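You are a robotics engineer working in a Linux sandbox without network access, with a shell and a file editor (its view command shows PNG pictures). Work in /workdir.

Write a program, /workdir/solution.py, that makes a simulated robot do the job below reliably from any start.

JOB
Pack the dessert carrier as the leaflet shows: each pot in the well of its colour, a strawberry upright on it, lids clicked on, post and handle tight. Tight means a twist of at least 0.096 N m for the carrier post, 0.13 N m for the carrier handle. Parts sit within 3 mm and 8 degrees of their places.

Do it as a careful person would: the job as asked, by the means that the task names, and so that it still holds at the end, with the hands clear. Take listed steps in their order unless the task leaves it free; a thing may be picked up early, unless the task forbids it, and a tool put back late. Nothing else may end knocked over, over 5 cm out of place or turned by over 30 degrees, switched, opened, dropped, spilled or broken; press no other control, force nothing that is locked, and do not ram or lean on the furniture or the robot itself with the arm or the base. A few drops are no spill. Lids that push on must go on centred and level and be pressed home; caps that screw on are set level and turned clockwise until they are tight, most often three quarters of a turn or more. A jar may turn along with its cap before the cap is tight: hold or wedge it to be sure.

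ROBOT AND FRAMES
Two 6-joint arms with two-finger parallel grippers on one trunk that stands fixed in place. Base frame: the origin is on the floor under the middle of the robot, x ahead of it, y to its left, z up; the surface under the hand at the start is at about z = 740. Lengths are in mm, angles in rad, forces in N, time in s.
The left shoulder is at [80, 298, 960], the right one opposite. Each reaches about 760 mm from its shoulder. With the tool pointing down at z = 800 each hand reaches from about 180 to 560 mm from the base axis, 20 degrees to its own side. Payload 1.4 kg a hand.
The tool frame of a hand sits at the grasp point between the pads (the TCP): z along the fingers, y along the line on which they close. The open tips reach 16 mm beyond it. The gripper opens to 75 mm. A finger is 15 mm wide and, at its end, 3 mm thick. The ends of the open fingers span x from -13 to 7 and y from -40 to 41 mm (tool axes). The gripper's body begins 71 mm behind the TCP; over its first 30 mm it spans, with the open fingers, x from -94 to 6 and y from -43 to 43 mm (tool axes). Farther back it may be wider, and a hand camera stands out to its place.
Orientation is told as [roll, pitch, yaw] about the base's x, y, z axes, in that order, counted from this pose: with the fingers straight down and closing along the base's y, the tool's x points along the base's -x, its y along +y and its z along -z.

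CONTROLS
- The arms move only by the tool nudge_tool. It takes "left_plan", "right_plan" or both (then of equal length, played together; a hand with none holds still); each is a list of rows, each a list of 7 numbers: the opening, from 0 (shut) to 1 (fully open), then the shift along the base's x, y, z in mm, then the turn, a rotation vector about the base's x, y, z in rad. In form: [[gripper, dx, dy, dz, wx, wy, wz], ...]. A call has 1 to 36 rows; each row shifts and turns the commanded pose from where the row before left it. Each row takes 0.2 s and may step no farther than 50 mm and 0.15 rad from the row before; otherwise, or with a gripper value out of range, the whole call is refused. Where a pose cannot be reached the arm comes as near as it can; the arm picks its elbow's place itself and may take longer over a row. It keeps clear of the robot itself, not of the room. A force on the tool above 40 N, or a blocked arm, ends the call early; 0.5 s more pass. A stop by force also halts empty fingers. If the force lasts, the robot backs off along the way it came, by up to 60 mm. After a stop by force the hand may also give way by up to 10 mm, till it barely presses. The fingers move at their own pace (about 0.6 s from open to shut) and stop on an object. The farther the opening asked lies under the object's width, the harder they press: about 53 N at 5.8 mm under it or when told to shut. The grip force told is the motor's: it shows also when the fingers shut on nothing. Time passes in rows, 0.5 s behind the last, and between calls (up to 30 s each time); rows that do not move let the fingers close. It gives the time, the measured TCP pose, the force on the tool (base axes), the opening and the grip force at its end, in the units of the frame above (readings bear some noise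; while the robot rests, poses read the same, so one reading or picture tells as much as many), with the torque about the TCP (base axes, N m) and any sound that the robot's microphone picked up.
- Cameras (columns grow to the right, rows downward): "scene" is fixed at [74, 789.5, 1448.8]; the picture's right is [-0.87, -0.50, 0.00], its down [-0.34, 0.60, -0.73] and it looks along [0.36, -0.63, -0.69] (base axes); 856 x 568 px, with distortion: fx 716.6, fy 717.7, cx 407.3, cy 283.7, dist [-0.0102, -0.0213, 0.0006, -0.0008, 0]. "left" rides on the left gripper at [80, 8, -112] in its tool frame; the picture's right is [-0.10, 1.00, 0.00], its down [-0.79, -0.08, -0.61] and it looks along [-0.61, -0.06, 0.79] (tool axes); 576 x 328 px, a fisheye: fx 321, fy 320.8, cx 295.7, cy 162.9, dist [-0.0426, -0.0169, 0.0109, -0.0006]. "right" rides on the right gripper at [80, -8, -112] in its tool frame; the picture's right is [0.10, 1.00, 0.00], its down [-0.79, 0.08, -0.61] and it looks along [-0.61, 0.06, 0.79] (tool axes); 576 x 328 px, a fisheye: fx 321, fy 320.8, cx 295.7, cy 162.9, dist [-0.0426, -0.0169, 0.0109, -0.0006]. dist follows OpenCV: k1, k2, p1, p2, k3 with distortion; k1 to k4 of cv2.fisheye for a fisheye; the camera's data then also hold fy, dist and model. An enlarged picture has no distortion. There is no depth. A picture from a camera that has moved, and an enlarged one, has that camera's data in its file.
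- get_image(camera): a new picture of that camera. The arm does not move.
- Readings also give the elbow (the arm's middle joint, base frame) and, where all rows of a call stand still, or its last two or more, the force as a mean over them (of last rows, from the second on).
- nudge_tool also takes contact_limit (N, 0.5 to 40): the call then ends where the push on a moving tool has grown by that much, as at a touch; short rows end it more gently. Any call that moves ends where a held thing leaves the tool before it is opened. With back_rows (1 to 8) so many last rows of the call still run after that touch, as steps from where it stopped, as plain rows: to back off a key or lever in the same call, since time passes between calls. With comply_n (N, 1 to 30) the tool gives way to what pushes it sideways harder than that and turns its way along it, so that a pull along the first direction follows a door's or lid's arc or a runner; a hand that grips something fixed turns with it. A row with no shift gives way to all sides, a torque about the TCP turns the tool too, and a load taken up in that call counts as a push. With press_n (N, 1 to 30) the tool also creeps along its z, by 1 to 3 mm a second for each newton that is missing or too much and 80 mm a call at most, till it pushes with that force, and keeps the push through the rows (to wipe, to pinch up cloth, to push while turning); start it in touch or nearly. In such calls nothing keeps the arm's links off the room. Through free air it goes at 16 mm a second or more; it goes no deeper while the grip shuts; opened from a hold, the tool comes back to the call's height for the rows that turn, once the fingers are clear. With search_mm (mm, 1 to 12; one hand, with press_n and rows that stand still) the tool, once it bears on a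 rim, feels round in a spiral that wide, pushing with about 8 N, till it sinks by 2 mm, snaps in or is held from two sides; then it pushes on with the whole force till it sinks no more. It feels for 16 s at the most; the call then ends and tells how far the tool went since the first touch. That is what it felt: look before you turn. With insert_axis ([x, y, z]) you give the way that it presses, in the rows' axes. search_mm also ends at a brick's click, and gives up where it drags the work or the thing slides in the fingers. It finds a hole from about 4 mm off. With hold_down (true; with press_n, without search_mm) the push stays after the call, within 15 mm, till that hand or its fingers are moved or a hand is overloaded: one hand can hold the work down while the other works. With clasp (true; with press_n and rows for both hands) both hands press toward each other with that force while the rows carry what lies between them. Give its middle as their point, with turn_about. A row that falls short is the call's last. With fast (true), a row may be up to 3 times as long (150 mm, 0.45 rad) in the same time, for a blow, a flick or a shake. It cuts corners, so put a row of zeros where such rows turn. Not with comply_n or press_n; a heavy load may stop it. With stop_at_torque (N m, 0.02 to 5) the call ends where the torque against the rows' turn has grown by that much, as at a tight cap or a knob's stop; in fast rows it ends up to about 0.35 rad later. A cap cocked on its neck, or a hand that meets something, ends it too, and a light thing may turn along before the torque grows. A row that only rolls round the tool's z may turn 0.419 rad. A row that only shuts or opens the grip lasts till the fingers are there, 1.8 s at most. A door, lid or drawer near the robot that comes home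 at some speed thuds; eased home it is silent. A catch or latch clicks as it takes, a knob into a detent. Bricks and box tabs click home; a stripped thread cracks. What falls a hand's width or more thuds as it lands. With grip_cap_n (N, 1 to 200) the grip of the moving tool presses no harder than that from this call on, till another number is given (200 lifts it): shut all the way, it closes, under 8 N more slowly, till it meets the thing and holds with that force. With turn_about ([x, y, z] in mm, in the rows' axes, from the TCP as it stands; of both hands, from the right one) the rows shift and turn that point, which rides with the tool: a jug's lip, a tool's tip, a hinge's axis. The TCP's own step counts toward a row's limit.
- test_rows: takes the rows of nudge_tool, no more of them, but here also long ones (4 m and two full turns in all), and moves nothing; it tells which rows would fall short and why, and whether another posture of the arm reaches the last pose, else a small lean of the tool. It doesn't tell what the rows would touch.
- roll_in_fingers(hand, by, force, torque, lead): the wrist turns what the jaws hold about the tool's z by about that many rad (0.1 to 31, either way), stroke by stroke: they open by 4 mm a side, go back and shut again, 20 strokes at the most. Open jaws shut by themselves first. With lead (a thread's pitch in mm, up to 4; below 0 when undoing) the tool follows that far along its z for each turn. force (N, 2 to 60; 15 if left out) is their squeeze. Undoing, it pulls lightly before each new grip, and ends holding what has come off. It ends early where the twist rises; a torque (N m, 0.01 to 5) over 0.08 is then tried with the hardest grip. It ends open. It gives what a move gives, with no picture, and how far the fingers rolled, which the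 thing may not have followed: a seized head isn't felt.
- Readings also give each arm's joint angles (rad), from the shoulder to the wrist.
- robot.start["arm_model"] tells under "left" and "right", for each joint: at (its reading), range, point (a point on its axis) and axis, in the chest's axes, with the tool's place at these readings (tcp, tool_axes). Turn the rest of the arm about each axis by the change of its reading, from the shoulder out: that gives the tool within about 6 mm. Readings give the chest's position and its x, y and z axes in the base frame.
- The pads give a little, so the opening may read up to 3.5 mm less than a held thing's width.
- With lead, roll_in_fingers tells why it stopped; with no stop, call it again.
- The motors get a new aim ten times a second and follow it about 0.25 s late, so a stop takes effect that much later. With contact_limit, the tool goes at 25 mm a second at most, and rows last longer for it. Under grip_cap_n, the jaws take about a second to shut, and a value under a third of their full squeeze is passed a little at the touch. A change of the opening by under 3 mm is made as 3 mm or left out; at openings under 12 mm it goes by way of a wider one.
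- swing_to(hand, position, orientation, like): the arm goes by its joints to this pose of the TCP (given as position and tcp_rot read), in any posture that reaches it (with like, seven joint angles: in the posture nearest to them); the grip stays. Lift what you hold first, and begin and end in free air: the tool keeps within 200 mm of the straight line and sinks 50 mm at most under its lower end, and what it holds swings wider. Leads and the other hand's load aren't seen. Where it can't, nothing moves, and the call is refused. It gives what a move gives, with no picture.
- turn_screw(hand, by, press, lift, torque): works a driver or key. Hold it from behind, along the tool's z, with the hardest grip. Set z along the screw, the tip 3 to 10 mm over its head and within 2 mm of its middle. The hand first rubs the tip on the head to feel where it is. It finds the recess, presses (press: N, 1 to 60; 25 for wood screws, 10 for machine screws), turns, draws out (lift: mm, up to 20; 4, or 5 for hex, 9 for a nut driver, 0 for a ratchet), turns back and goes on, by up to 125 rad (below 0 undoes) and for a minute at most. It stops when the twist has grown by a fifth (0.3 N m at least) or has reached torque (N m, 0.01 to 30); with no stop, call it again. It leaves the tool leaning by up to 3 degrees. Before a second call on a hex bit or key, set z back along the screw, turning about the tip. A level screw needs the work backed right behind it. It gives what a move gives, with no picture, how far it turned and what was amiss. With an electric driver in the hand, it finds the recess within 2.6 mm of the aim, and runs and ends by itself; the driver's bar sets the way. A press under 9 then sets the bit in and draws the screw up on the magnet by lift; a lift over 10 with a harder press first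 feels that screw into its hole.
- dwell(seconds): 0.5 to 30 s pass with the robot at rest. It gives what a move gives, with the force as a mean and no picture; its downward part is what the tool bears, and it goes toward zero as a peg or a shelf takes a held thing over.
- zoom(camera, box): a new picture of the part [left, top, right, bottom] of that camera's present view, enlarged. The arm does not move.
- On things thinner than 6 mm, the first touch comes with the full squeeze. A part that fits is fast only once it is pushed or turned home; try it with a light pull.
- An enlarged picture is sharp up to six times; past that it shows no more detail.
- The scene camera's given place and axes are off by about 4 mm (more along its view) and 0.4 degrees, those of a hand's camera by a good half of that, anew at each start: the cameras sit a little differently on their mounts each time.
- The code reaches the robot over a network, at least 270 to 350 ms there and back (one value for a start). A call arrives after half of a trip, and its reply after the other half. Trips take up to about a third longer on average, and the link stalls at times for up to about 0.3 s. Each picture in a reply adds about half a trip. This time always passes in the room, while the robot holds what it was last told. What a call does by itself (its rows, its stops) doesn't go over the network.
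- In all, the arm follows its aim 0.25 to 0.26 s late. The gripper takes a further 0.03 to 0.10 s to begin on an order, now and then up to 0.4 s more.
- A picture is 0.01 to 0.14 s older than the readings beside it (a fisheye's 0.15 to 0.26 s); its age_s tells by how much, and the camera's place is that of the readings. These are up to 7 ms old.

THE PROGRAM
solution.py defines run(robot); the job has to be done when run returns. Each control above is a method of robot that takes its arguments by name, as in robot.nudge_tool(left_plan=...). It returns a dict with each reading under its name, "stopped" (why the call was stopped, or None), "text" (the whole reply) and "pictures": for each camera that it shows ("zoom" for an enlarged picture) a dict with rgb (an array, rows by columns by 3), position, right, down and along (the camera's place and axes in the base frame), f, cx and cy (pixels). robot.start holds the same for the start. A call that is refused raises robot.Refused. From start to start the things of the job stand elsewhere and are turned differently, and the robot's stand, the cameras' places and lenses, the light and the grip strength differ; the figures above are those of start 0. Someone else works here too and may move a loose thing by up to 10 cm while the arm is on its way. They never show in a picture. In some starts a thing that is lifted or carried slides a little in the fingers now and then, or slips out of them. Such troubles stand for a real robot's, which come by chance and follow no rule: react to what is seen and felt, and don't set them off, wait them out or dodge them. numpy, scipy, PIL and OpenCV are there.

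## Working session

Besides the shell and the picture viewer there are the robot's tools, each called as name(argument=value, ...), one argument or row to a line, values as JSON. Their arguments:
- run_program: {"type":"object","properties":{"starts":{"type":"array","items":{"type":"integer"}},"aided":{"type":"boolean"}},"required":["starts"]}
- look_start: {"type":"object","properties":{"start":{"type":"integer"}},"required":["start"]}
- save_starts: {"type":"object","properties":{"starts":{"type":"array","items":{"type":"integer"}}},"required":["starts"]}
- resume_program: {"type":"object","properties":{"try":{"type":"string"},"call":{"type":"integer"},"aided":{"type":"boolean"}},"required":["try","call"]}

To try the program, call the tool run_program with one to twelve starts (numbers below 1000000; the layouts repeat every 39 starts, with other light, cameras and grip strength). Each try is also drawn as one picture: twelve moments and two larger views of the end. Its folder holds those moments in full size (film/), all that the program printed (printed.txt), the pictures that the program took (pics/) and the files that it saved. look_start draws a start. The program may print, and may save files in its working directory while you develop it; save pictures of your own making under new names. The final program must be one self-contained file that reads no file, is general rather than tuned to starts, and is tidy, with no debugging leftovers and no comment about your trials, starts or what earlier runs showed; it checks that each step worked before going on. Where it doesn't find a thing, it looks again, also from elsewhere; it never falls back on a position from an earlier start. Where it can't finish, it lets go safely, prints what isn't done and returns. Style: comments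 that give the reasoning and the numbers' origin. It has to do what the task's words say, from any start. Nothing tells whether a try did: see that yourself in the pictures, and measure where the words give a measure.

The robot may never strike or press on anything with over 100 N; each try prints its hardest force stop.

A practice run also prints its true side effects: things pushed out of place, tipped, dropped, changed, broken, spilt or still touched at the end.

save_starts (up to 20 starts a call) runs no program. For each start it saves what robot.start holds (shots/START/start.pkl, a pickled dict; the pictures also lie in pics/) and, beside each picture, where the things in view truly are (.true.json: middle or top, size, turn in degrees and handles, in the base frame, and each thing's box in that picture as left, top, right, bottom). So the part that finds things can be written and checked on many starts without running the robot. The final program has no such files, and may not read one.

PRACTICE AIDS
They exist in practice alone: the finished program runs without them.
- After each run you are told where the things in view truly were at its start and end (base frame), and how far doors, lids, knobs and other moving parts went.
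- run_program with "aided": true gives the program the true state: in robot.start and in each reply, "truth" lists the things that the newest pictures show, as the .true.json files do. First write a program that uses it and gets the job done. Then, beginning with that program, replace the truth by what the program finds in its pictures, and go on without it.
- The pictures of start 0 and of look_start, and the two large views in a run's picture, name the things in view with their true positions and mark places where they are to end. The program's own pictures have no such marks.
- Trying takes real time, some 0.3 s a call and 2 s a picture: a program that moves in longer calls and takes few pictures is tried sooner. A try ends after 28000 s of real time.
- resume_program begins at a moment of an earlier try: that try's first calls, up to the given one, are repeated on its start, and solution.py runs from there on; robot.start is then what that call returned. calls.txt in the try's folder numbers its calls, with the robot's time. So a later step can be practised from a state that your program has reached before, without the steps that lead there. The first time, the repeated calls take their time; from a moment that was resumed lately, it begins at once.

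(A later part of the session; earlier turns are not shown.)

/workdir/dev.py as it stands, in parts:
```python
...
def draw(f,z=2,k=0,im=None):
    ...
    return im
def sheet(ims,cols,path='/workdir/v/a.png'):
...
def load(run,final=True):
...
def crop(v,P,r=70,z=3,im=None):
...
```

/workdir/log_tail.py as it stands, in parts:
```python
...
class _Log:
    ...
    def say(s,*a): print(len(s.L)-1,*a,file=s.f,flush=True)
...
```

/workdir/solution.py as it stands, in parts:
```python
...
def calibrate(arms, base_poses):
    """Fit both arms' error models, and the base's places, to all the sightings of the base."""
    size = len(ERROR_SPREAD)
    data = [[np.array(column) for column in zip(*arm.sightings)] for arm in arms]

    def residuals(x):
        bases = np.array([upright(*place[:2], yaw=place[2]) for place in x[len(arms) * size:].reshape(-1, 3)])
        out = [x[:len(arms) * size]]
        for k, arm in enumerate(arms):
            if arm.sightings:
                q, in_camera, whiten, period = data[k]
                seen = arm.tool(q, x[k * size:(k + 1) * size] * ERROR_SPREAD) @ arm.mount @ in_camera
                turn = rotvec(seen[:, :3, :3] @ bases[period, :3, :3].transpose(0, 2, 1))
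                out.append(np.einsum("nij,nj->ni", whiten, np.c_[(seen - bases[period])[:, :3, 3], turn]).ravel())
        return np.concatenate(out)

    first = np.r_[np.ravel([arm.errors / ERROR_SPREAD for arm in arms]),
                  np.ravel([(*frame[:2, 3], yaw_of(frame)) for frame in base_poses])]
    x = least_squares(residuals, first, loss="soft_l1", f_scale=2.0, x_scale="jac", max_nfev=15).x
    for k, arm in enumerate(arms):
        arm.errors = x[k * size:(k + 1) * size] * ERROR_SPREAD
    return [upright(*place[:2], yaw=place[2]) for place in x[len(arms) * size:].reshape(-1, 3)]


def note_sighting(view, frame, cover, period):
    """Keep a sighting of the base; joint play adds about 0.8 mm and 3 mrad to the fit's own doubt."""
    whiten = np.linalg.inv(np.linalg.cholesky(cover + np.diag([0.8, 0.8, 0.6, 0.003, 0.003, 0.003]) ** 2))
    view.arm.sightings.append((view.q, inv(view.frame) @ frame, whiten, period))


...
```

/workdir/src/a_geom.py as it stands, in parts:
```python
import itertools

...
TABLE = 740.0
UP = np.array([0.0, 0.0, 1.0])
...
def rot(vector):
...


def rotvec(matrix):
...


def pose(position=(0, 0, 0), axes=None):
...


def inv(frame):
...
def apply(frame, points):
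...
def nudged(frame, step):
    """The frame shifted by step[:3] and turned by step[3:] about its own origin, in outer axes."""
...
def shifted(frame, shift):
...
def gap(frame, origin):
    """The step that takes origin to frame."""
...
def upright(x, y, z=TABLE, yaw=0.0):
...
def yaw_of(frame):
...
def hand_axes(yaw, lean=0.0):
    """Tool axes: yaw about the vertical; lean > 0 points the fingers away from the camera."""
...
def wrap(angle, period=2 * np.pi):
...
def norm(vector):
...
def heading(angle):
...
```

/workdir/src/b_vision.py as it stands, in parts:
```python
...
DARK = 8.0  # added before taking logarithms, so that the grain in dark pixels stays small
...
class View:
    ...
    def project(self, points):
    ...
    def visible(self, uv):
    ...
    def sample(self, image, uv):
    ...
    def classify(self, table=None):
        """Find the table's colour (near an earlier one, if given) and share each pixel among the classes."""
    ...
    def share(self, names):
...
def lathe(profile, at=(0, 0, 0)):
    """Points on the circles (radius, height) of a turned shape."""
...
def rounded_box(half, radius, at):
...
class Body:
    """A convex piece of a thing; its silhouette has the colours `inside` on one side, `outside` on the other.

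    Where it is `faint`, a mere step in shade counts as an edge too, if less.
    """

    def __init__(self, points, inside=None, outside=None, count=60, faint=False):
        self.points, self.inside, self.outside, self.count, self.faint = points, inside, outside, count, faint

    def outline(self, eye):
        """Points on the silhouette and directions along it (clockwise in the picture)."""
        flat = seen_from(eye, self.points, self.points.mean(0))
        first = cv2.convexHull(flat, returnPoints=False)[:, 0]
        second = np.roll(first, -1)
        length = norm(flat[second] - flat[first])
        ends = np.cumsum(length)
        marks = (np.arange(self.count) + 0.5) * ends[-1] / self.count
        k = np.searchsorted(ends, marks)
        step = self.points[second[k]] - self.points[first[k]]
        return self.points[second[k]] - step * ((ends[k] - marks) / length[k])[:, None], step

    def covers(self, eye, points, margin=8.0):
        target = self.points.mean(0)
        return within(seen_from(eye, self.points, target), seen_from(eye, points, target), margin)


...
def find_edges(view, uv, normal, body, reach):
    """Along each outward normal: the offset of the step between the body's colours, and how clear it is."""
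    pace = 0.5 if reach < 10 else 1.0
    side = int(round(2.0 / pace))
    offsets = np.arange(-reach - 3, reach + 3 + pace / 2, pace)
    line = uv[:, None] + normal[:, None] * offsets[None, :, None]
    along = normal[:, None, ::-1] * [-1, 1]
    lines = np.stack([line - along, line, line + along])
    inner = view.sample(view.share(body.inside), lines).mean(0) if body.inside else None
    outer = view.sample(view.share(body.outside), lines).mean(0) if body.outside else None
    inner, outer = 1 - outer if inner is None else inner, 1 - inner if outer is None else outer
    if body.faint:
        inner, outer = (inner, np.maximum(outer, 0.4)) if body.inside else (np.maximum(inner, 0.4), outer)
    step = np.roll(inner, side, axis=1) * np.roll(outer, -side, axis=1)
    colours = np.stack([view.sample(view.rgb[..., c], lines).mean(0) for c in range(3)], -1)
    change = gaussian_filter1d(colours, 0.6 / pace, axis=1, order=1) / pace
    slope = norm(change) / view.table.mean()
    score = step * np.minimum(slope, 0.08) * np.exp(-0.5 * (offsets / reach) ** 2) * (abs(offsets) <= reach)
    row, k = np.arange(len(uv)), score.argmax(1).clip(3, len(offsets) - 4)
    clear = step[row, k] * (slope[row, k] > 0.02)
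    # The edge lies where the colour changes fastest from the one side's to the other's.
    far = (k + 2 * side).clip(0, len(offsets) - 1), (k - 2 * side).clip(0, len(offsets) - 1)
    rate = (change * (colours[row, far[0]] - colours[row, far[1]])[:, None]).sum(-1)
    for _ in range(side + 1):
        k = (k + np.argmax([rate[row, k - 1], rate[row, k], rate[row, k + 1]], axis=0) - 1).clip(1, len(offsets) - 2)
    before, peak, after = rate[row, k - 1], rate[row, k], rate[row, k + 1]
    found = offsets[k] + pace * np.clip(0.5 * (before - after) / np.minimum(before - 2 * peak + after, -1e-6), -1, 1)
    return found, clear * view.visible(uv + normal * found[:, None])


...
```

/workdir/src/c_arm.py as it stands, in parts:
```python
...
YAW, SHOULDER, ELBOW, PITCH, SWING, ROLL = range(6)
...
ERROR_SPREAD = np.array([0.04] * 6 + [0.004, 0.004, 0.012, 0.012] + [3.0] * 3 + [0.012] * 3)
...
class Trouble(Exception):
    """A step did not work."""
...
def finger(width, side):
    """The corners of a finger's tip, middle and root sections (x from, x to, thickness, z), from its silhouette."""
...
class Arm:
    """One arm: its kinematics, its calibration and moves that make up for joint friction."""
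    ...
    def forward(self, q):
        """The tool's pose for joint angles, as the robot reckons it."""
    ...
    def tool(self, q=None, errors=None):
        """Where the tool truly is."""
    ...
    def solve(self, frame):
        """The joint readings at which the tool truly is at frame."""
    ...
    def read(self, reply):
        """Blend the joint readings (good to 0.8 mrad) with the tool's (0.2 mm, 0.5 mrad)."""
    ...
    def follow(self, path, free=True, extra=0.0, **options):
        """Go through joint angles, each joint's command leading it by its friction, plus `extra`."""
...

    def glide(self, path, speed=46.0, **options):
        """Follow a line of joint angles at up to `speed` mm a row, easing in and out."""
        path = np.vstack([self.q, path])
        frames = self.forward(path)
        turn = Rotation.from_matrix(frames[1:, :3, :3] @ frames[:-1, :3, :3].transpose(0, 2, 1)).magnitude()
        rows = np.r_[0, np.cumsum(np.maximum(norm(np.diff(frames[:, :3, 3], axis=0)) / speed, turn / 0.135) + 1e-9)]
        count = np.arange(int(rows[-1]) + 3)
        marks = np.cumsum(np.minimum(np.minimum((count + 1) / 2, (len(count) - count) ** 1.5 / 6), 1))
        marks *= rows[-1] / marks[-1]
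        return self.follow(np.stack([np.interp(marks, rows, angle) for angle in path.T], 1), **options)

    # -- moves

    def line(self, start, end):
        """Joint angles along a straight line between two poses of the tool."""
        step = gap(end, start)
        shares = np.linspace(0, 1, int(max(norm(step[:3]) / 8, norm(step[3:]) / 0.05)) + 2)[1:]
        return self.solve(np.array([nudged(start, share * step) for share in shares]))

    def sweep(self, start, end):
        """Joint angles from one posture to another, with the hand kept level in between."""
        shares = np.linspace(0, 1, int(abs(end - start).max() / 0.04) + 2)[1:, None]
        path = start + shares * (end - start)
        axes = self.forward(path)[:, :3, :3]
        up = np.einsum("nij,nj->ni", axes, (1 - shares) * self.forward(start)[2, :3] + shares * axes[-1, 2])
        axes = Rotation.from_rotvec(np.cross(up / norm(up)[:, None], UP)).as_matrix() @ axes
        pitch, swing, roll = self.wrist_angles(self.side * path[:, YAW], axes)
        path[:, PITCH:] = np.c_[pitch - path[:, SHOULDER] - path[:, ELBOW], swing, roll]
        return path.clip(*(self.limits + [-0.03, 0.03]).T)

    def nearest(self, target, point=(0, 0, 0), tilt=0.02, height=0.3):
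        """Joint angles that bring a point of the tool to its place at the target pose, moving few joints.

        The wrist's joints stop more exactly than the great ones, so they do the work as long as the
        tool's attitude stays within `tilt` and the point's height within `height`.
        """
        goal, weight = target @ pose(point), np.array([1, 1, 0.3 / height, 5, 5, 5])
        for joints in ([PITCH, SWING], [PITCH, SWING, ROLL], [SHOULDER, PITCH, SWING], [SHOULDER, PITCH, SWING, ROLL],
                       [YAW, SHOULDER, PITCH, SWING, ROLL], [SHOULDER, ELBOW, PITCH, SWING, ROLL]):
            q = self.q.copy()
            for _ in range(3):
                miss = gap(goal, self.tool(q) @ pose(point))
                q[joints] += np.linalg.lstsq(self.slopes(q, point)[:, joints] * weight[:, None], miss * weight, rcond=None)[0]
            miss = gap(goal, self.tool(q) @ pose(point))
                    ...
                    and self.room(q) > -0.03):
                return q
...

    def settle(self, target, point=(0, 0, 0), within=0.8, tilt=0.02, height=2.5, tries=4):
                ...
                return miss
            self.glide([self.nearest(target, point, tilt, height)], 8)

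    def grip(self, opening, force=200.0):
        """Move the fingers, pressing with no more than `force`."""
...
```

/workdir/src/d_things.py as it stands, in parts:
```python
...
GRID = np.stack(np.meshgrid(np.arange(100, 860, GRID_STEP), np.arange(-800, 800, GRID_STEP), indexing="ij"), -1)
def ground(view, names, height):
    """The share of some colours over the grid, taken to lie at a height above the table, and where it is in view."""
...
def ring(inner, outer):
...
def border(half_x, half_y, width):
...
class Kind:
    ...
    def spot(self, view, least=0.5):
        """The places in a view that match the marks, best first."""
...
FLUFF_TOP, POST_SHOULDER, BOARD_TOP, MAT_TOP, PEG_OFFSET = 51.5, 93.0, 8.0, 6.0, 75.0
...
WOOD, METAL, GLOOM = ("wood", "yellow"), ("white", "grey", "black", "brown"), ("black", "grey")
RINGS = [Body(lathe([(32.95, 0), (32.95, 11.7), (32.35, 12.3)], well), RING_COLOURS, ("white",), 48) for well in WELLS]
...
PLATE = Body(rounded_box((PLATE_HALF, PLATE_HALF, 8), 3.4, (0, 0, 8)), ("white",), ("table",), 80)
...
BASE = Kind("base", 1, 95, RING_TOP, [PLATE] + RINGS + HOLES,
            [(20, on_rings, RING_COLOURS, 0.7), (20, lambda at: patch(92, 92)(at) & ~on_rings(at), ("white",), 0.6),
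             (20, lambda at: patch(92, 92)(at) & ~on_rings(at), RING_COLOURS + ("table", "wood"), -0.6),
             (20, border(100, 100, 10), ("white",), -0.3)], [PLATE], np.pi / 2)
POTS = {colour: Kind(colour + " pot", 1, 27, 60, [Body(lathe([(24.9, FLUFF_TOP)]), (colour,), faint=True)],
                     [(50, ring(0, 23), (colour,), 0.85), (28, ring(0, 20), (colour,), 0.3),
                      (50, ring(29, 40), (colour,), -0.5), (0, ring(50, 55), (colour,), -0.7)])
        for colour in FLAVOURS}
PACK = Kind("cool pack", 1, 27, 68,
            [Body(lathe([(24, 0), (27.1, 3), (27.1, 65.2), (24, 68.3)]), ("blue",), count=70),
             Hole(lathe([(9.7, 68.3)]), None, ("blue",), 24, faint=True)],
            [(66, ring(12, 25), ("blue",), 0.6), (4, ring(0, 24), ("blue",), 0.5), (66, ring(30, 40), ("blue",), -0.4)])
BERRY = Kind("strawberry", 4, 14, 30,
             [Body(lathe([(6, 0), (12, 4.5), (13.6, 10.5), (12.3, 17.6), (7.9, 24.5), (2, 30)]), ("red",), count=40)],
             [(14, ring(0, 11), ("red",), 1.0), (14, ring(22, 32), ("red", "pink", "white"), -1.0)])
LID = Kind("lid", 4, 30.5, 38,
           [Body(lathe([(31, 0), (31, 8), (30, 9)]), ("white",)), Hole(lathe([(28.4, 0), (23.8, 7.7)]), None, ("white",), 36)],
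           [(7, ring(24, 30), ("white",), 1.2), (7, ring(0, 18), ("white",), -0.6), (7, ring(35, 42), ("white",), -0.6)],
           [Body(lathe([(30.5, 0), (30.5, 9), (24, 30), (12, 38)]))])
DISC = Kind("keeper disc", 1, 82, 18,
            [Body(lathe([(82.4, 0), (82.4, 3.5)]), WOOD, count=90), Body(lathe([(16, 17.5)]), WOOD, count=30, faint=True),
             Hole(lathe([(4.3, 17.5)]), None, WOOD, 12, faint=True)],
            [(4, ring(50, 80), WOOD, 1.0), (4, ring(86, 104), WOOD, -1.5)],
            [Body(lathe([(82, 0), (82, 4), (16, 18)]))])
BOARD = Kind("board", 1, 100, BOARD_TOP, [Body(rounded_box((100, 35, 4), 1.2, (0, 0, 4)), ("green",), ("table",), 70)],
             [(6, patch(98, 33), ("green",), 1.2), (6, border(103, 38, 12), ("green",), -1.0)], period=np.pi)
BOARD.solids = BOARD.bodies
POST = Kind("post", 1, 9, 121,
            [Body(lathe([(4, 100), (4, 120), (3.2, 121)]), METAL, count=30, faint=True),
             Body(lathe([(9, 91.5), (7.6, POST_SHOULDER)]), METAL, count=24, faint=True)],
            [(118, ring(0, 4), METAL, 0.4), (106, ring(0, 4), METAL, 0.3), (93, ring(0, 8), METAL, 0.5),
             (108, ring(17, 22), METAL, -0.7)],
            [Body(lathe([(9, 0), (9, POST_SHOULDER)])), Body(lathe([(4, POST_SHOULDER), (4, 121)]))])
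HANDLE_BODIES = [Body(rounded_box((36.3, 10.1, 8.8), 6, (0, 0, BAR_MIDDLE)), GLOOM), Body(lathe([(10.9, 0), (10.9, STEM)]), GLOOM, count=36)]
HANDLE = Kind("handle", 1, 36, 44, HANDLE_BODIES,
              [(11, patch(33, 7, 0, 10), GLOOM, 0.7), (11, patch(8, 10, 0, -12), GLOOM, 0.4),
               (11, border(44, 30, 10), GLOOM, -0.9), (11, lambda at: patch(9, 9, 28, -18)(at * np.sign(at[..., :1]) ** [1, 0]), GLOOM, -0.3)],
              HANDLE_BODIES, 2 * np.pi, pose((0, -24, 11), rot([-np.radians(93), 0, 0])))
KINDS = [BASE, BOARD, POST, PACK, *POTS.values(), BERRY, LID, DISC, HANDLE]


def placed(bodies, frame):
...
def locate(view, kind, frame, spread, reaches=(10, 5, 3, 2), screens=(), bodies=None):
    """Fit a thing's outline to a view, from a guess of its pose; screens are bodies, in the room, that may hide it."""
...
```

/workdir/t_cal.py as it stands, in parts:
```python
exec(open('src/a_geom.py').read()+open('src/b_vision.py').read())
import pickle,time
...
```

View /workdir/v/a.png

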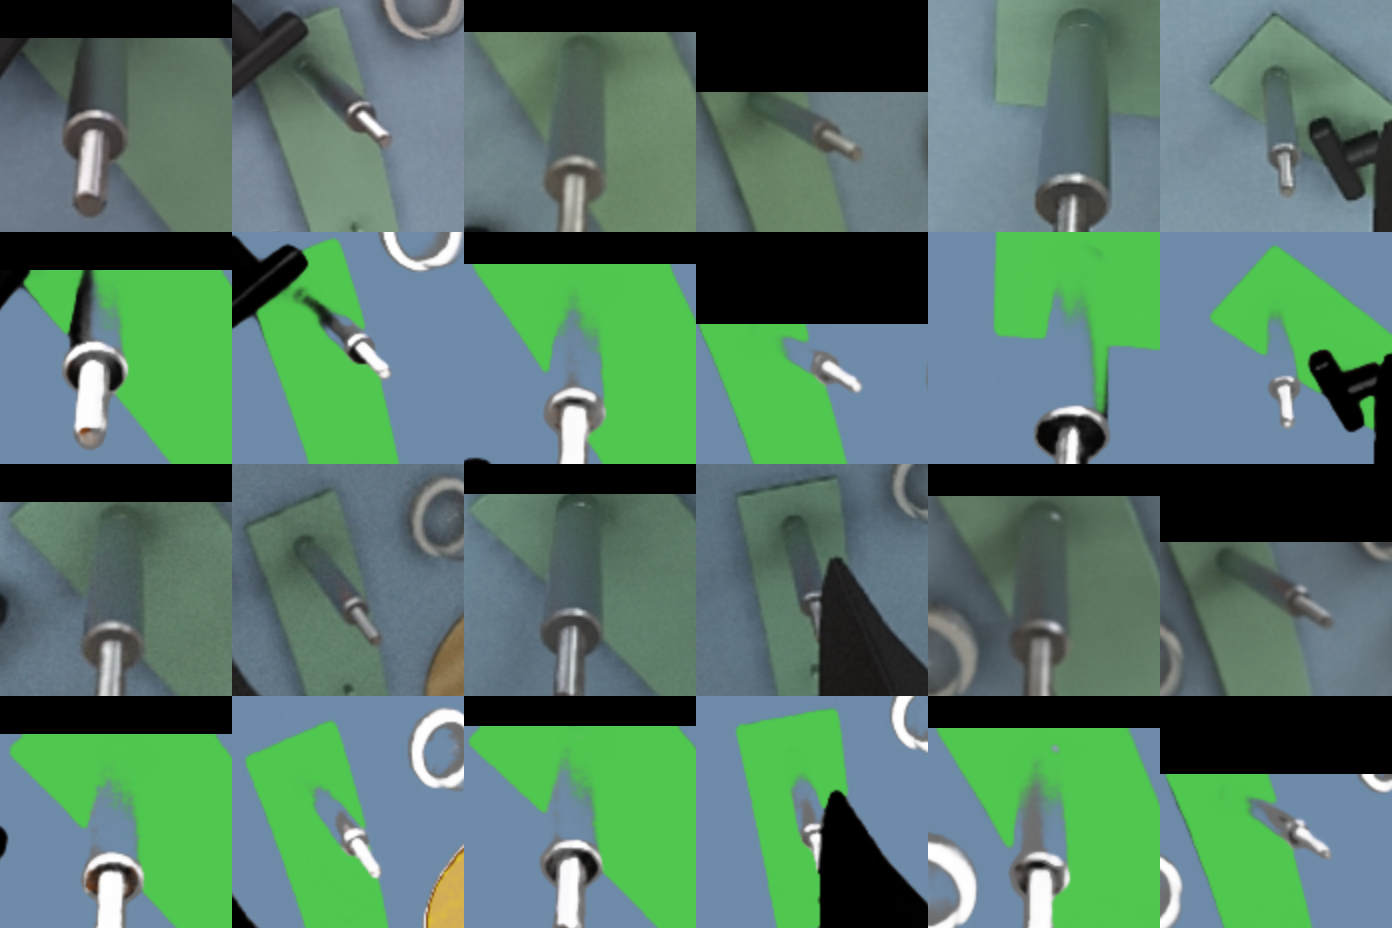

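```bash
cd /workdir && python3 - <<'E'
import re
p='src/b_vision.py'; s=open(p).read()
s=s.replace('''    Where it is `faint`, a mere step in shade counts as an edge too, if less.
''','''    Where it is `faint`, a mere step in shade counts as an edge too, if less. With no colours
    given, it is a mirror that looks darker than what lies behind it.
''')
old=s[s.index("    inner = view.sample(view.share(body.inside)"):s.index("    change = gaussian_filter1d")]
new='''    colours = np.stack([view.sample(view.rgb[..., c], lines).mean(0) for c in range(3)], -1)
    if body.inside or body.outside:
        inner = view.sample(view.share(body.inside), lines).mean(0) if body.inside else None
        outer = view.sample(view.share(body.outside), lines).mean(0) if body.outside else None
        inner, outer = 1 - outer if inner is None else inner, 1 - inner if outer is None else outer
        if body.faint:
            inner, outer = (inner, np.maximum(outer, 0.4)) if body.inside else (np.maximum(inner, 0.4), outer)
        step = np.roll(inner, side, axis=1) * np.roll(outer, -side, axis=1)
    else:
        level = np.log(colours.mean(-1) + DARK)
        step = np.clip(5 * (np.roll(level, -side, axis=1) - np.roll(level, side, axis=1)), 0, 1)
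'''
s=s.replace(old,new); open(p,'w').write(s)

p='src/d_things.py'; s=open(p).read()
s=s.replace('''[(118, ring(0, 4), METAL, 0.4), (106, ring(0, 4), METAL, 0.3), (93, ring(0, 8), METAL, 0.5),
             (108, ring(17, 22), METAL, -0.7)],
            [Body(lathe([(9, 0), (9, POST_SHOULDER)])), Body(lathe([(4, POST_SHOULDER), (4, 121)]))])''',
'''[(8, ring(10, 22), ("green",), 0.55), (124, ring(0, 4), METAL, 0.25), (113, ring(0, 4), METAL, 0.25),
             (101, ring(0, 8), METAL, 0.35), (116, ring(17, 22), METAL, -0.5)],
            [Body(lathe([(9, 0), (9, POST_SHOULDER)])), Body(lathe([(4, POST_SHOULDER), (4, 121)]))],
            rests=pose((0, 0, BOARD_TOP)))''')
s=s.replace('''             Body(lathe([(9, 91.5), (7.6, POST_SHOULDER)]), METAL, count=24, faint=True)],''','''             Body(lathe([(7.6, 0), (9, 1.5), (9, 91.5), (7.6, POST_SHOULDER)]), count=60)],''')
s=s.replace("BOARD.solids = BOARD.bodies\n","BOARD.solids = BOARD.bodies + [Body(lathe([(4, 8), (4, 22)], (x, 0, 0))) for x in (-PEG_OFFSET, PEG_OFFSET)]\n")
s=s.replace('''[Body(lathe([(30.5, 0), (30.5, 9), (24, 30), (12, 38)]))])''','''[Body(lathe([(30.5, 0), (30.5, 9)])), Body(lathe([(25, 9), (24, 30), (12, 38)]))])''')
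s=s.replace('''[Body(lathe([(82, 0), (82, 4), (16, 18)]))])''','''[Body(lathe([(82, 0), (82, 4)])), Body(lathe([(16, 4), (16, 18)]))])''')
s=s.replace('''(20, border(100, 100, 10), ("white",), -0.3)], [PLATE], np.pi / 2)''','''(20, border(100, 100, 10), ("white",), -0.3)], [PLATE] + RINGS, np.pi / 2)''')
open(p,'w').write(s)
E
cat > t_post2.py <<'E'
exec(open('dev.py').read())
ims=[]
for s in(0,3,5,8,12,17,26):
    V,tr=load(f'009_start{s}'); tb=[t for t in tr[1] if t['name']=='carrier base'][0]; off=tr[2][:2,3]-tb['centre'][:2]
    p=[t for t in tr[1] if t['name']=='carrier post'][0]; P=np.r_[p['centre'][:2]+off,815]
    out=[]
    for j,v in enumerate(V):
        if v.arm.name=='left': continue
        v.classify(v.tab)
        for sc,T in POST.spot(v,.55):
            f=locate(v,POST,T,[6,6,2,.005,.005,1e-6],(6,4,2.5)); d=norm(f.frame[:2,3]-P[:2]); out.append(f'{j}:{sc:.2f}/{f.support:.2f}/{f.count}'+(f'({f.frame[0,3]-P[0]:.0f},{f.frame[1,3]-P[1]:.0f})' if d<25 else 'X'))
            if d<25 and 'post' in v.tag: ims.append(crop(v,P,58,2,draw(f)))
    print(s,*out)
sheet(ims,6)
E
python3 t_post2.py
```

```text
0 6:1.06/0.84/58(-11,2) 6:0.67/0.27/17X 9:1.18/0.85/55(-13,3) 9:0.68/0.32/19X 10:0.72/0.19/14X 10:0.66/0.21/16X 16:0.61/0.19/9X 16:0.61/0.39/14X 26:0.59/0.21/16X 28:0.98/0.74/40(-9,-1) 28:0.77/0.46/11X 29:0.97/0.82/45(-10,3) 29:0.66/0.45/10X
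3 6:1.19/0.88/51(2,-7) 6:0.70/0.07/5X 9:1.32/0.80/48(2,-5) 9:0.96/0.17/12X 10:1.07/0.17/12X 10:1.04/0.24/18X 16:0.63/0.37/22X 16:0.58/0.20/9X 32:1.26/0.68/50(6,-5) 32:0.96/0.14/11X 33:1.14/0.86/57(5,-4) 33:0.77/0.15/12X
5 6:1.16/0.78/31(-3,-1) 6:0.70/0.46/11X 9:0.65/1.00/9X 9:0.63/0.16/12X 16:0.79/0.23/8X 16:0.69/0.23/17X 30:0.65/0.39/16X 32:1.07/0.64/41(-1,-1) 32:0.73/0.12/9X 33:1.12/0.66/40(-1,-0) 33:0.67/0.03/2X 35:1.20/0.69/55(-8,-7) 35:0.84/0.69/55(10,8)
8 6:1.19/0.29/21X 6:1.14/0.85/61(11,-4) 7:0.62/0.18/13X 9:1.28/0.82/60(10,-2) 9:0.96/0.19/14X 10:0.71/0.30/20X 10:0.71/0.21/15X 16:0.81/0.28/8X 16:0.77/0.21/14X 28:0.65/0.37/14X 30:0.67/0.38/11X 30:0.60/0.22/14X 32:1.19/0.87/67(10,-4) 32:0.83/0.19/9X 33:1.21/0.36/28(11,-3) 33:0.65/0.09/7X
12 6:1.22/0.78/56(3,-8) 6:0.65/0.26/17X 7:0.76/0.16/12X 7:0.56/0.32/6X 8:0.67/0.45/18X 8:0.65/0.18/14X 9:1.27/0.64/44(-1,-4) 9:0.67/0.25/18X 10:0.72/0.83/25(4,-6) 10:0.70/0.16/12X 16:0.65/0.21/16X 16:0.62/0.29/14X 31:1.12/0.83/59(3,-5) 31:0.77/0.35/28(4,25) 32:1.29/0.56/40(6,-6) 32:0.86/0.22/15X 33:1.11/0.78/51(7,-4) 33:0.69/0.19/11X
17 6:1.06/0.63/34(-17,-0) 6:0.63/0.35/8X 7:1.24/0.22/17X 7:0.67/0.24/16X 9:1.25/0.74/54(-3,-2) 9:0.74/0.21/15X 10:0.73/0.29/21X 10:0.67/0.25/17X 16:0.69/0.40/31X 16:0.68/0.20/10X 28:0.91/0.30/25(-10,22) 28:0.71/0.26/21X 30:1.23/0.78/53(-0,-5) 30:0.71/0.26/21X 31:1.15/0.64/41(1,-3) 31:0.82/0.08/5X
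26 6:1.28/0.86/60(3,-3) 6:0.82/0.13/10X 9:1.32/0.78/50(2,-3) 9:0.92/0.36/27X 10:1.19/0.24/18X 10:0.74/0.18/13X 16:0.68/0.16/3X 16:0.63/0.36/14X 32:1.16/0.57/42(7,-5) 32:1.04/0.20/16X 33:1.14/0.65/43(7,-1) 33:0.73/0.03/2X 35:0.85/0.11/9X 35:0.80/0.19/6X
```

View /workdir/v/a.png

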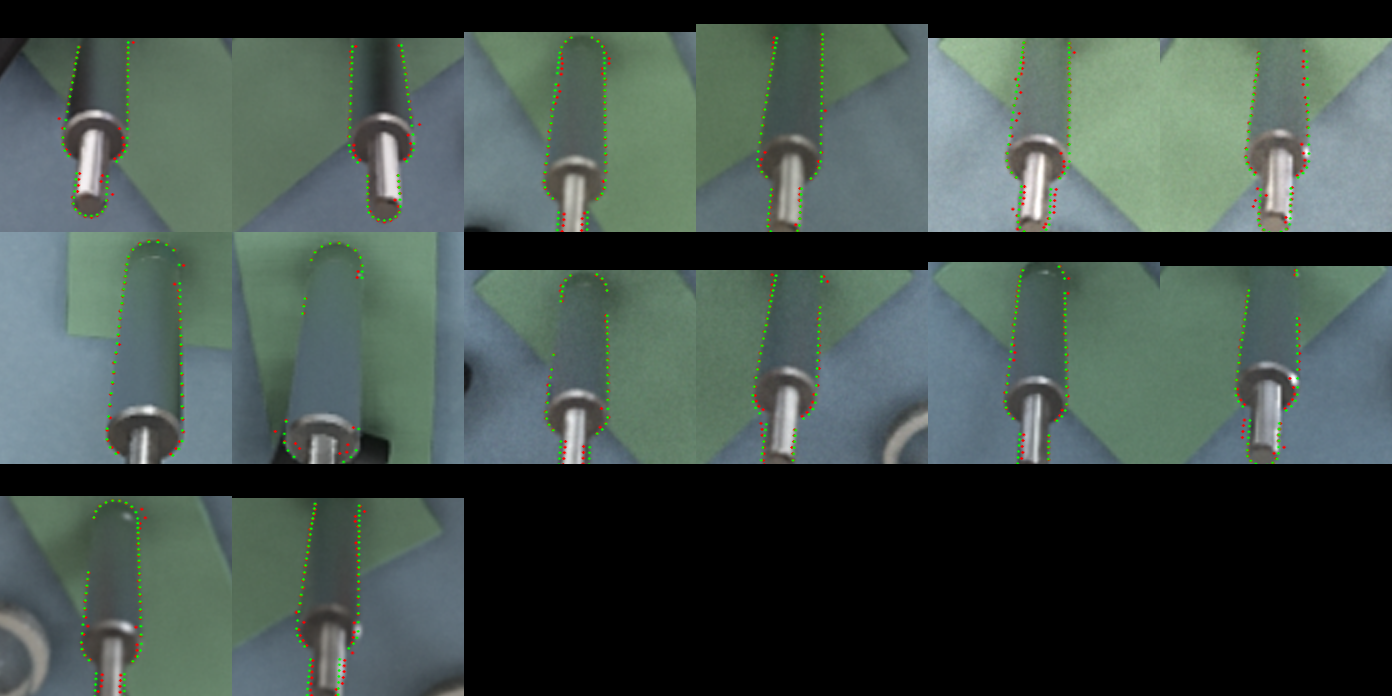

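```bash
cd /workdir && python3 - <<'E'
p='src/d_things.py'; s=open(p).read()
s=s.replace("Body(lathe([(4, 100), (4, 120), (3.2, 121)])","Body(lathe([(3.7, 100), (3.7, 120), (3, 121)])")
s=s.replace('''KINDS = [BASE, BOARD, POST, PACK, *POTS.values(), BERRY, LID, DISC, HANDLE]
''','''KINDS = [BOARD, POST, PACK, *POTS.values(), BERRY, LID, DISC, HANDLE]

# The least score of the marks, and share of the outline found, that make a sighting.
PROOF = {**dict.fromkeys(KINDS, (0.6, 0.45)), **dict.fromkeys(POTS.values(), (0.72, 0.6)), POST: (0.9, 0.52), HANDLE: (0.6, 0.65)}
''')
open(p,'w').write(s)

p='src/c_arm.py'; s=open(p).read()
old=s[s.index("    def glide("):s.index("    # -- moves")]
new='''    def glide(self, *legs, speed=46.0, **options):
        """Follow lines of joint angles at up to `speed` mm a row, easing in and out of each."""
        steps = [self.q]
        for leg in legs:
            path = np.vstack([steps[-1], leg])
            frames = self.forward(path)
            turn = Rotation.from_matrix(frames[1:, :3, :3] @ frames[:-1, :3, :3].transpose(0, 2, 1)).magnitude()
            rows = np.r_[0, np.cumsum(np.maximum(norm(np.diff(frames[:, :3, 3], axis=0)) / speed, turn / 0.135) + 1e-9)]
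            count = np.arange(int(rows[-1]) + 3 if rows[-1] > 0.01 else 1)
            marks = np.cumsum(np.minimum(np.minimum((count + 1) / 2, (len(count) - count) ** 1.5 / 6), 1))
            steps += list(np.stack([np.interp(marks * rows[-1] / marks[-1], rows, angle) for angle in path.T], 1))
        return self.follow(np.array(steps[1:]), **options)

'''
s=s.replace(old,new)
s=s.replace("self.glide([self.nearest(target, point, tilt, height)], 8)","self.glide([self.nearest(target, point, tilt, height)], speed=8)")
s=s.replace('''    def nearest(self''','''    def above(self, frame, height):
        """The pose raised to a height, and drawn in or pushed out until it is within reach."""
        if height <= frame[2, 3]:
            return frame
        out = (frame[:3, 3] - self.root) * [1, 1, 0]
        shifts = [UP * (height - frame[2, 3]) * rise + out / norm(out) * reach
                  for rise in (1, 0.7, 0.4) for reach in sorted(range(-160, 100, 10), key=abs)]
        frames = np.array([shifted(frame, shift) for shift in shifts] + [frame])
        return frames[np.argmax(np.r_[self.room(self.solve(frames))[:-1] > 0, True])]

    def nearest(self''')
open(p,'w').write(s)
E
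cat > src/e_world.py <<'E'
# --------------------------------------------------------------- calibration

def calibrate(arms, base_poses):
    """Fit both arms' error models, and the base's places, to all the sightings of the base."""
    size = len(ERROR_SPREAD)
    data = [[np.array(column) for column in zip(*arm.sightings)] for arm in arms]

    def residuals(x):
        bases = np.array([upright(*place[:2], yaw=place[2]) for place in x[len(arms) * size:].reshape(-1, 3)])
        out = [x[:len(arms) * size]]
        for k, arm in enumerate(arms):
            if arm.sightings:
                q, in_camera, whiten, period = data[k]
                seen = arm.tool(q, x[k * size:(k + 1) * size] * ERROR_SPREAD) @ arm.mount @ in_camera
                turn = rotvec(seen[:, :3, :3] @ bases[period, :3, :3].transpose(0, 2, 1))
                out.append(np.einsum("nij,nj->ni", whiten, np.c_[(seen - bases[period])[:, :3, 3], turn]).ravel())
        return np.concatenate(out)

    first = np.r_[np.ravel([arm.errors / ERROR_SPREAD for arm in arms]),
                  np.ravel([(*frame[:2, 3], yaw_of(frame)) for frame in base_poses])]
    x = least_squares(residuals, first, loss="soft_l1", f_scale=2.0, x_scale="jac", max_nfev=15).x
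    for k, arm in enumerate(arms):
        arm.errors = x[k * size:(k + 1) * size] * ERROR_SPREAD
    return [upright(*place[:2], yaw=place[2]) for place in x[len(arms) * size:].reshape(-1, 3)]


def note_sighting(view, frame, cover, period):
    """Keep a sighting of the base; joint play adds about 0.8 mm and 3 mrad to the fit's own doubt."""
    whiten = np.linalg.inv(np.linalg.cholesky(cover + np.diag([0.8, 0.8, 0.6, 0.003, 0.003, 0.003]) ** 2))
    view.arm.sightings.append((view.q, inv(view.frame) @ frame, whiten, period))


# ----------------------------------------------------------------- obstacles

# The plate on which the robot's arms stand, 150 mm over the table.
ROBOT_PLATE = Body(rounded_box((115, 418, 75), 1, (56, 0, 815)))


def column(body):
    """An upright prism, with a rounded rectangle for its ground plan, that holds the body."""
    flat = body.points[:, :2].astype(np.float32)
    centre, size, degrees = cv2.minAreaRect(flat)
    spare = size[0] * size[1] - cv2.contourArea(cv2.convexHull(flat))
    corner = min(np.sqrt(max(spare, 0) / (4 - np.pi)), min(size) / 2)
    return np.array(centre), rot(np.radians(degrees) * UP)[:2, :2], np.array(size) / 2 - corner, corner, body.points[:, 2].max()


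def beside(points, column):
    """How far points (x, y) lie outside a column's ground plan."""
    centre, axes, half, corner, _ = column
    local = abs((points - centre) @ axes) - half
    return norm(np.maximum(local, 0)) + np.minimum(local.max(-1), 0) - corner


def clearance(frames, points, columns, enough=30.0):
    """For each pose of the tool: how near its points come to the columns, or to the table."""
    points = points @ np.swapaxes(frames[..., :3, :3], -1, -2) + frames[..., None, :3, 3]
    x, y, z = np.moveaxis(points, -1, 0)
    least = np.minimum(3 * (z - TABLE), enough)  # the table's height is known better than the places of things
    for one in columns:
        reach = norm(one[2]) + one[3] + enough
        near = (z < one[4] + enough) & (abs(x - one[0][0]) < reach) & (abs(y - one[0][1]) < reach)
        if near.any():
            side, over = beside(points[near, :2], one), z[near] - one[4]
            least[near] = np.minimum(least[near], np.where(np.minimum(side, over) > 0, np.hypot(side, over), np.maximum(side, over)))
    return least.min(-1)


def box_points(low, high, step):
    grid = np.stack(np.meshgrid(*(np.linspace(a, b, int((b - a) / step) + 2) for a, b in zip(low, high))), -1).reshape(-1, 3)
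    return grid[((grid == low) | (grid == high)).any(1)]


def hand_points(opening):
    """Points on the fingers, the gripper's body, the wrist, and the camera with its bracket."""
    fingers = [a + share * (b - a) for side in (1, -1) for a, b in itertools.pairwise(finger(opening, side))
               for share in np.linspace(0, 1, int((a[0, 2] - b[0, 2]) / 9) + 1, endpoint=False)]
    fingers = np.array(fingers)
    return np.vstack([fingers.reshape(-1, 3), (fingers[:, :2] + fingers[:, 2:]).reshape(-1, 3) / 2,
                      box_points((-94, -45, -105), (8, 45, -66), 18), box_points((-84, -40, -200), (-4, 40, -130), 45),
                      box_points((8, -14, -112), (58, 14, -92), 20), box_points((56, -30, -136), (104, 30, -88), 17)])


# ----------------------------------------------------------------- the world

class Thing:
    """A thing on the table, as far as the pictures bear it out, or in a hand, or packed."""

    def __init__(self, kind, frame, doubt):
        self.kind, self.frame, self.doubt, self.trust, self.view = kind, frame, doubt, 0.0, None
        self.seat = None  # its pose in the base's frame, once it is packed

    def solids(self):
        return placed(self.kind.solids, self.frame)

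    def middle(self):
        return apply(self.frame, UP * self.kind.height / 2)


class World:
    """Where everything is."""

    def __init__(self, robot):
        self.robot, self.arms = robot, [Arm(robot, name) for name in ("left", "right")]
        self.base, self.base_places = None, []
        self.sighted, self.packed = [], []
        self.bare = np.zeros(GRID.shape[:2], np.float32)  # where bare table has been seen

    def wanted(self, kind):
        """How many things of a kind should be lying on the table."""
        taken = self.packed + [arm.held for arm in self.arms if arm.held]
        return kind.number - sum(thing.kind is kind for thing in taken)

    def loose(self, *kinds):
        """The best attested things on the table."""
        return [thing for kind in kinds or KINDS for thing in
                sorted((one for one in self.sighted if one.kind is kind), key=lambda one: -one.trust)[:self.wanted(kind)]]

    def solids(self, without=()):
        things = self.loose() + self.packed + ([self.base] if self.base else [])
        return [body for thing in things if thing not in without for body in thing.solids()]

    def columns(self, without=()):
        return [column(body) for body in self.solids(without) + [ROBOT_PLATE]]

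    def screens(self, view, point, reach, without=()):
        """The solids that may hide something within reach of a point."""
        eye, found = view.frame[:3, 3], []
        held = view.arm.held
        solids = self.solids(without) + ([] if held in (None, *without) else placed(held.kind.solids, view.arm.tool(view.q) @ held.hold))
        for body in solids:
            middle = body.points.mean(0)
            share = (middle - eye) @ (point - eye) / norm(point - eye) ** 2
            if 0 < share < 1 and norm(eye + share * (point - eye) - middle) < reach + norm(body.points - middle).max():
                found.append(body)
        return found

    def move_base(self, frame):
        self.base.frame = frame
        for thing in self.packed:
            thing.frame = frame @ thing.seat

    def observe(self, view, kinds=KINDS):
        """Bring the map of loose things up to date with a view."""
        self.bare = np.maximum(self.bare, ground(view, ("table",), 0)[0])
        eye, plate = view.frame[:3, 3], column(self.base.solids()[0])
        for kind in filter(self.wanted, kinds):
            for score, frame in kind.spot(view, PROOF[kind][0]):
                if kind in POTS.values() and beside(frame[:2, 3], plate) < 10:
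                    continue
                known = [one for one in self.sighted if one.kind is kind and norm(one.frame[:2, 3] - frame[:2, 3]) < 26 + 0.3 * kind.radius]
                if kind is BERRY:
                    frame = shifted(frame, self.onto_mat(view, frame))
                screens = self.screens(view, apply(frame, UP * kind.height / 2), kind.radius, known)
                fit = locate(view, kind, frame, [6, 6, 1.5, 0.005, 0.005, 0.1 if kind.period else 1e-6], (6, 4, 2.5), screens)
                if fit.support > PROOF[kind][1] and fit.count >= 14:
                    ray = fit.frame[:3, 3] - eye
                    doubt = 0.01 * norm(ray) ** 2 / abs(ray[2]) * np.sqrt(sum(body.count for body in kind.bodies) / fit.count)
                    self.merge(known[0] if known else None, Thing(kind, fit.frame, doubt), view)
            for thing in [one for one in self.sighted if one.kind is kind and one.view is not view]:
                middle = thing.middle()
                rim = middle + lathe([(kind.radius + 10, 0)])[::9]
                if (norm(middle - eye) < 480 and view.visible(view.project(rim)).all()
                        and not any(body.covers(eye, rim).any() for body in self.screens(view, middle, kind.radius, [thing]))):
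                    thing.trust -= 1.5
                    if thing.trust <= 0:
                        self.sighted.remove(thing)

    def merge(self, known, seen, view):
        if known is None:
            known = seen
            self.sighted.append(seen)
        else:
            step = gap(seen.frame, known.frame)
            if seen.kind.period:
                step[5] = wrap(step[5], seen.kind.period)
            # The nearer picture counts for much more, since its errors are not independent of the others'.
            share = known.doubt ** 4 / (known.doubt ** 4 + seen.doubt ** 4)
            known.frame, known.doubt = nudged(known.frame, share * step), min(known.doubt, seen.doubt)
        known.trust, known.view, known.latest = min(known.trust + 1, 2.5), view, seen.frame

    @staticmethod
    def onto_mat(view, frame):
        """The shift, along the line of sight, for a strawberry that turns out to stand on the dark mat."""
        ray = view.frame[:3, 3] - frame[:3, 3]
        shift = ray * MAT_TOP / ray[2]
        uv = view.project(frame[:3, 3] + shift + lathe([(18, 0)]))
        dark, table = (view.sample(view.share(names), uv).mean() for names in (GLOOM, ("table",)))
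        return shift * (dark > table)
E
cat > src/f_hands.py <<'E'
# ------------------------------------------------------------------ handling

class Grip(NamedTuple):
    """How a kind of thing is held, in mm and N."""
    low: float      # the finger tips' height over its underside
    depth: float    # the tool's z at which its axis crosses the pads
    width: float
    opening: float  # of the fingers on their way to it
    force: float


GRIPS = {BASE: Grip(18.5, 10, 8, 30, 200), POST: Grip(70, 3, 18, 44, 30), PACK: Grip(46, 4, 54, 75, 30),
         **dict.fromkeys(POTS.values(), Grip(32, 4, 54, 75, 20)), BERRY: Grip(4.5, 9.5, 27, 48, 4),
         LID: Grip(2.5, 11, 61, 75, 12), DISC: Grip(6.5, 9, 32, 56, 40), HANDLE: Grip(27, 7, 20, 42, 30)}
LEANS = np.array([-0.2, 0.0, 0.13, 0.26, 0.4, 0.55, 0.7, 0.87])
YAWS = np.linspace(-np.pi, np.pi, 36, endpoint=False)
LOOK_BACK = 70.0  # from this far back along the fingers the camera sees all of a thing and what is round it
BLOCKED = 100.0  # a cost that rules a pose out


def grasp(grip, yaw, lean):
    """The tool's pose in the frame of an upright thing."""
    axes = hand_axes(yaw, lean)
    tips = finger(0, 1)[0] @ axes.T
    return pose(-axes @ [2.0, 0, grip.depth] * [1, 1, 0] + UP * (grip.low - tips[:, 2].min()), axes)


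def grasps(grip, yaws=YAWS):
    return np.array([[grasp(grip, yaw, lean) for yaw in yaws] for lean in LEANS])


def backed(tool, distance):
    return tool @ pose((0, 0, -distance))


def raised(tools, height):
    return pose(UP * height) @ tools


def load_points(kind, hold):
    return apply(hold, np.vstack([body.points[::4] for body in kind.solids]))


class Hands(World):
    """Planning, and moving things from place to place."""

    def rate(self, arm, tools, opening, columns, way):
        """The cost of working at each of some poses; way(tools) lists the poses on the way there."""
        path = np.stack([tools, *way(tools)], -3)
        q = arm.solve(path)
        room = arm.room(q).min(-1)
        cost, fine = np.full(room.shape, BLOCKED), room > 0
        if fine.any():
            clear = clearance(path[fine], hand_points(opening), columns).min(-1)
            cost[fine] = (np.where(clear > 2.5, (np.maximum(16 - clear, 0) / 7) ** 2, BLOCKED)
                          + (np.maximum(0.3 - room[fine], 0) / 0.25) ** 2 + 0.15 * q[fine][:, 0, ROLL] ** 2)
        return cost

    def rate_pick(self, arm, thing, tools):
        return self.rate(arm, tools, GRIPS[thing.kind].opening, self.columns([thing]),
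                         lambda t: [backed(t, LOOK_BACK / 2), backed(t, LOOK_BACK), raised(t, 35)])

    def rate_put(self, arm, thing, tools, entry):
        return self.rate(arm, tools, GRIPS[thing.kind].width + 9, self.columns([thing]),
                         lambda t: [backed(t, 25), backed(t, 50), raised(t, entry / 2), raised(t, entry + 12)])

    def travel(self, arm, goal, speed=46.0):
        """Go to a pose, rising on the way as far as it takes to stay clear of everything."""
        for other in self.arms:
            if other is not arm and not other.held and not other.parked:
                self.park(other)
        start, columns, best = arm.tool(), self.columns([arm.held]), None
        points = hand_points(max(arm.opening, arm.width))
        if arm.held:
            points = np.vstack([points, load_points(arm.held.kind, arm.held.hold)])
        for height in (0, 830, 865, 900, 940, 980, 1020):
            up, over = arm.above(start, height), arm.above(goal, height)
            legs = [arm.line(start, up), arm.sweep(arm.solve(up), arm.solve(over)), arm.line(over, goal)]
            frames = arm.tool(np.vstack(legs))
            clear, gone = clearance(frames, points, columns), np.r_[0, np.cumsum(norm(np.diff(frames[:, :3, 3], axis=0)))]
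            # Close quarters at either end can't be helped; away from the ends the hand needs 26 mm.
            short = (np.minimum(26, np.minimum(clear[0] + 0.12 * gone, clear[-1] + 0.12 * (gone[-1] - gone))) - clear).max()
            if best is None or short < best[0] - 1:
                best = short, legs
            if short < 3:
                break
        say("travel", arm.name, height, round(best[0], 1), goal[:3, 3])  # DEV
        arm.parked = False
        if not arm.glide(*best[1], speed=speed):
            raise Trouble(f"the {arm.name} arm was stopped on its way: {arm.reply['stopped']}")

    def lookout(self, arm, azimuth, reach, lean=0.0, turn=0.0):
        """A pose high over the table; azimuth and turn count outward from straight ahead."""
        return pose(arm.root * [1, 1, 0] + reach * heading(-arm.side * azimuth) + 1020 * UP,
                    hand_axes(-arm.side * (azimuth + turn), lean))

    def park(self, arm):
        was = [other.parked for other in self.arms]
        for other in self.arms:
            other.parked = True
        try:
            self.travel(arm, self.lookout(arm, 0.5, 220))
        finally:
            for other, parked in zip(self.arms, was):
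                other.parked = parked
        arm.parked = True
E
sed -i 's/^import itertools$/import itertools\nfrom typing import NamedTuple/' src/a_geom.py; python3 --version
```

```text
Python 3.13.15
```

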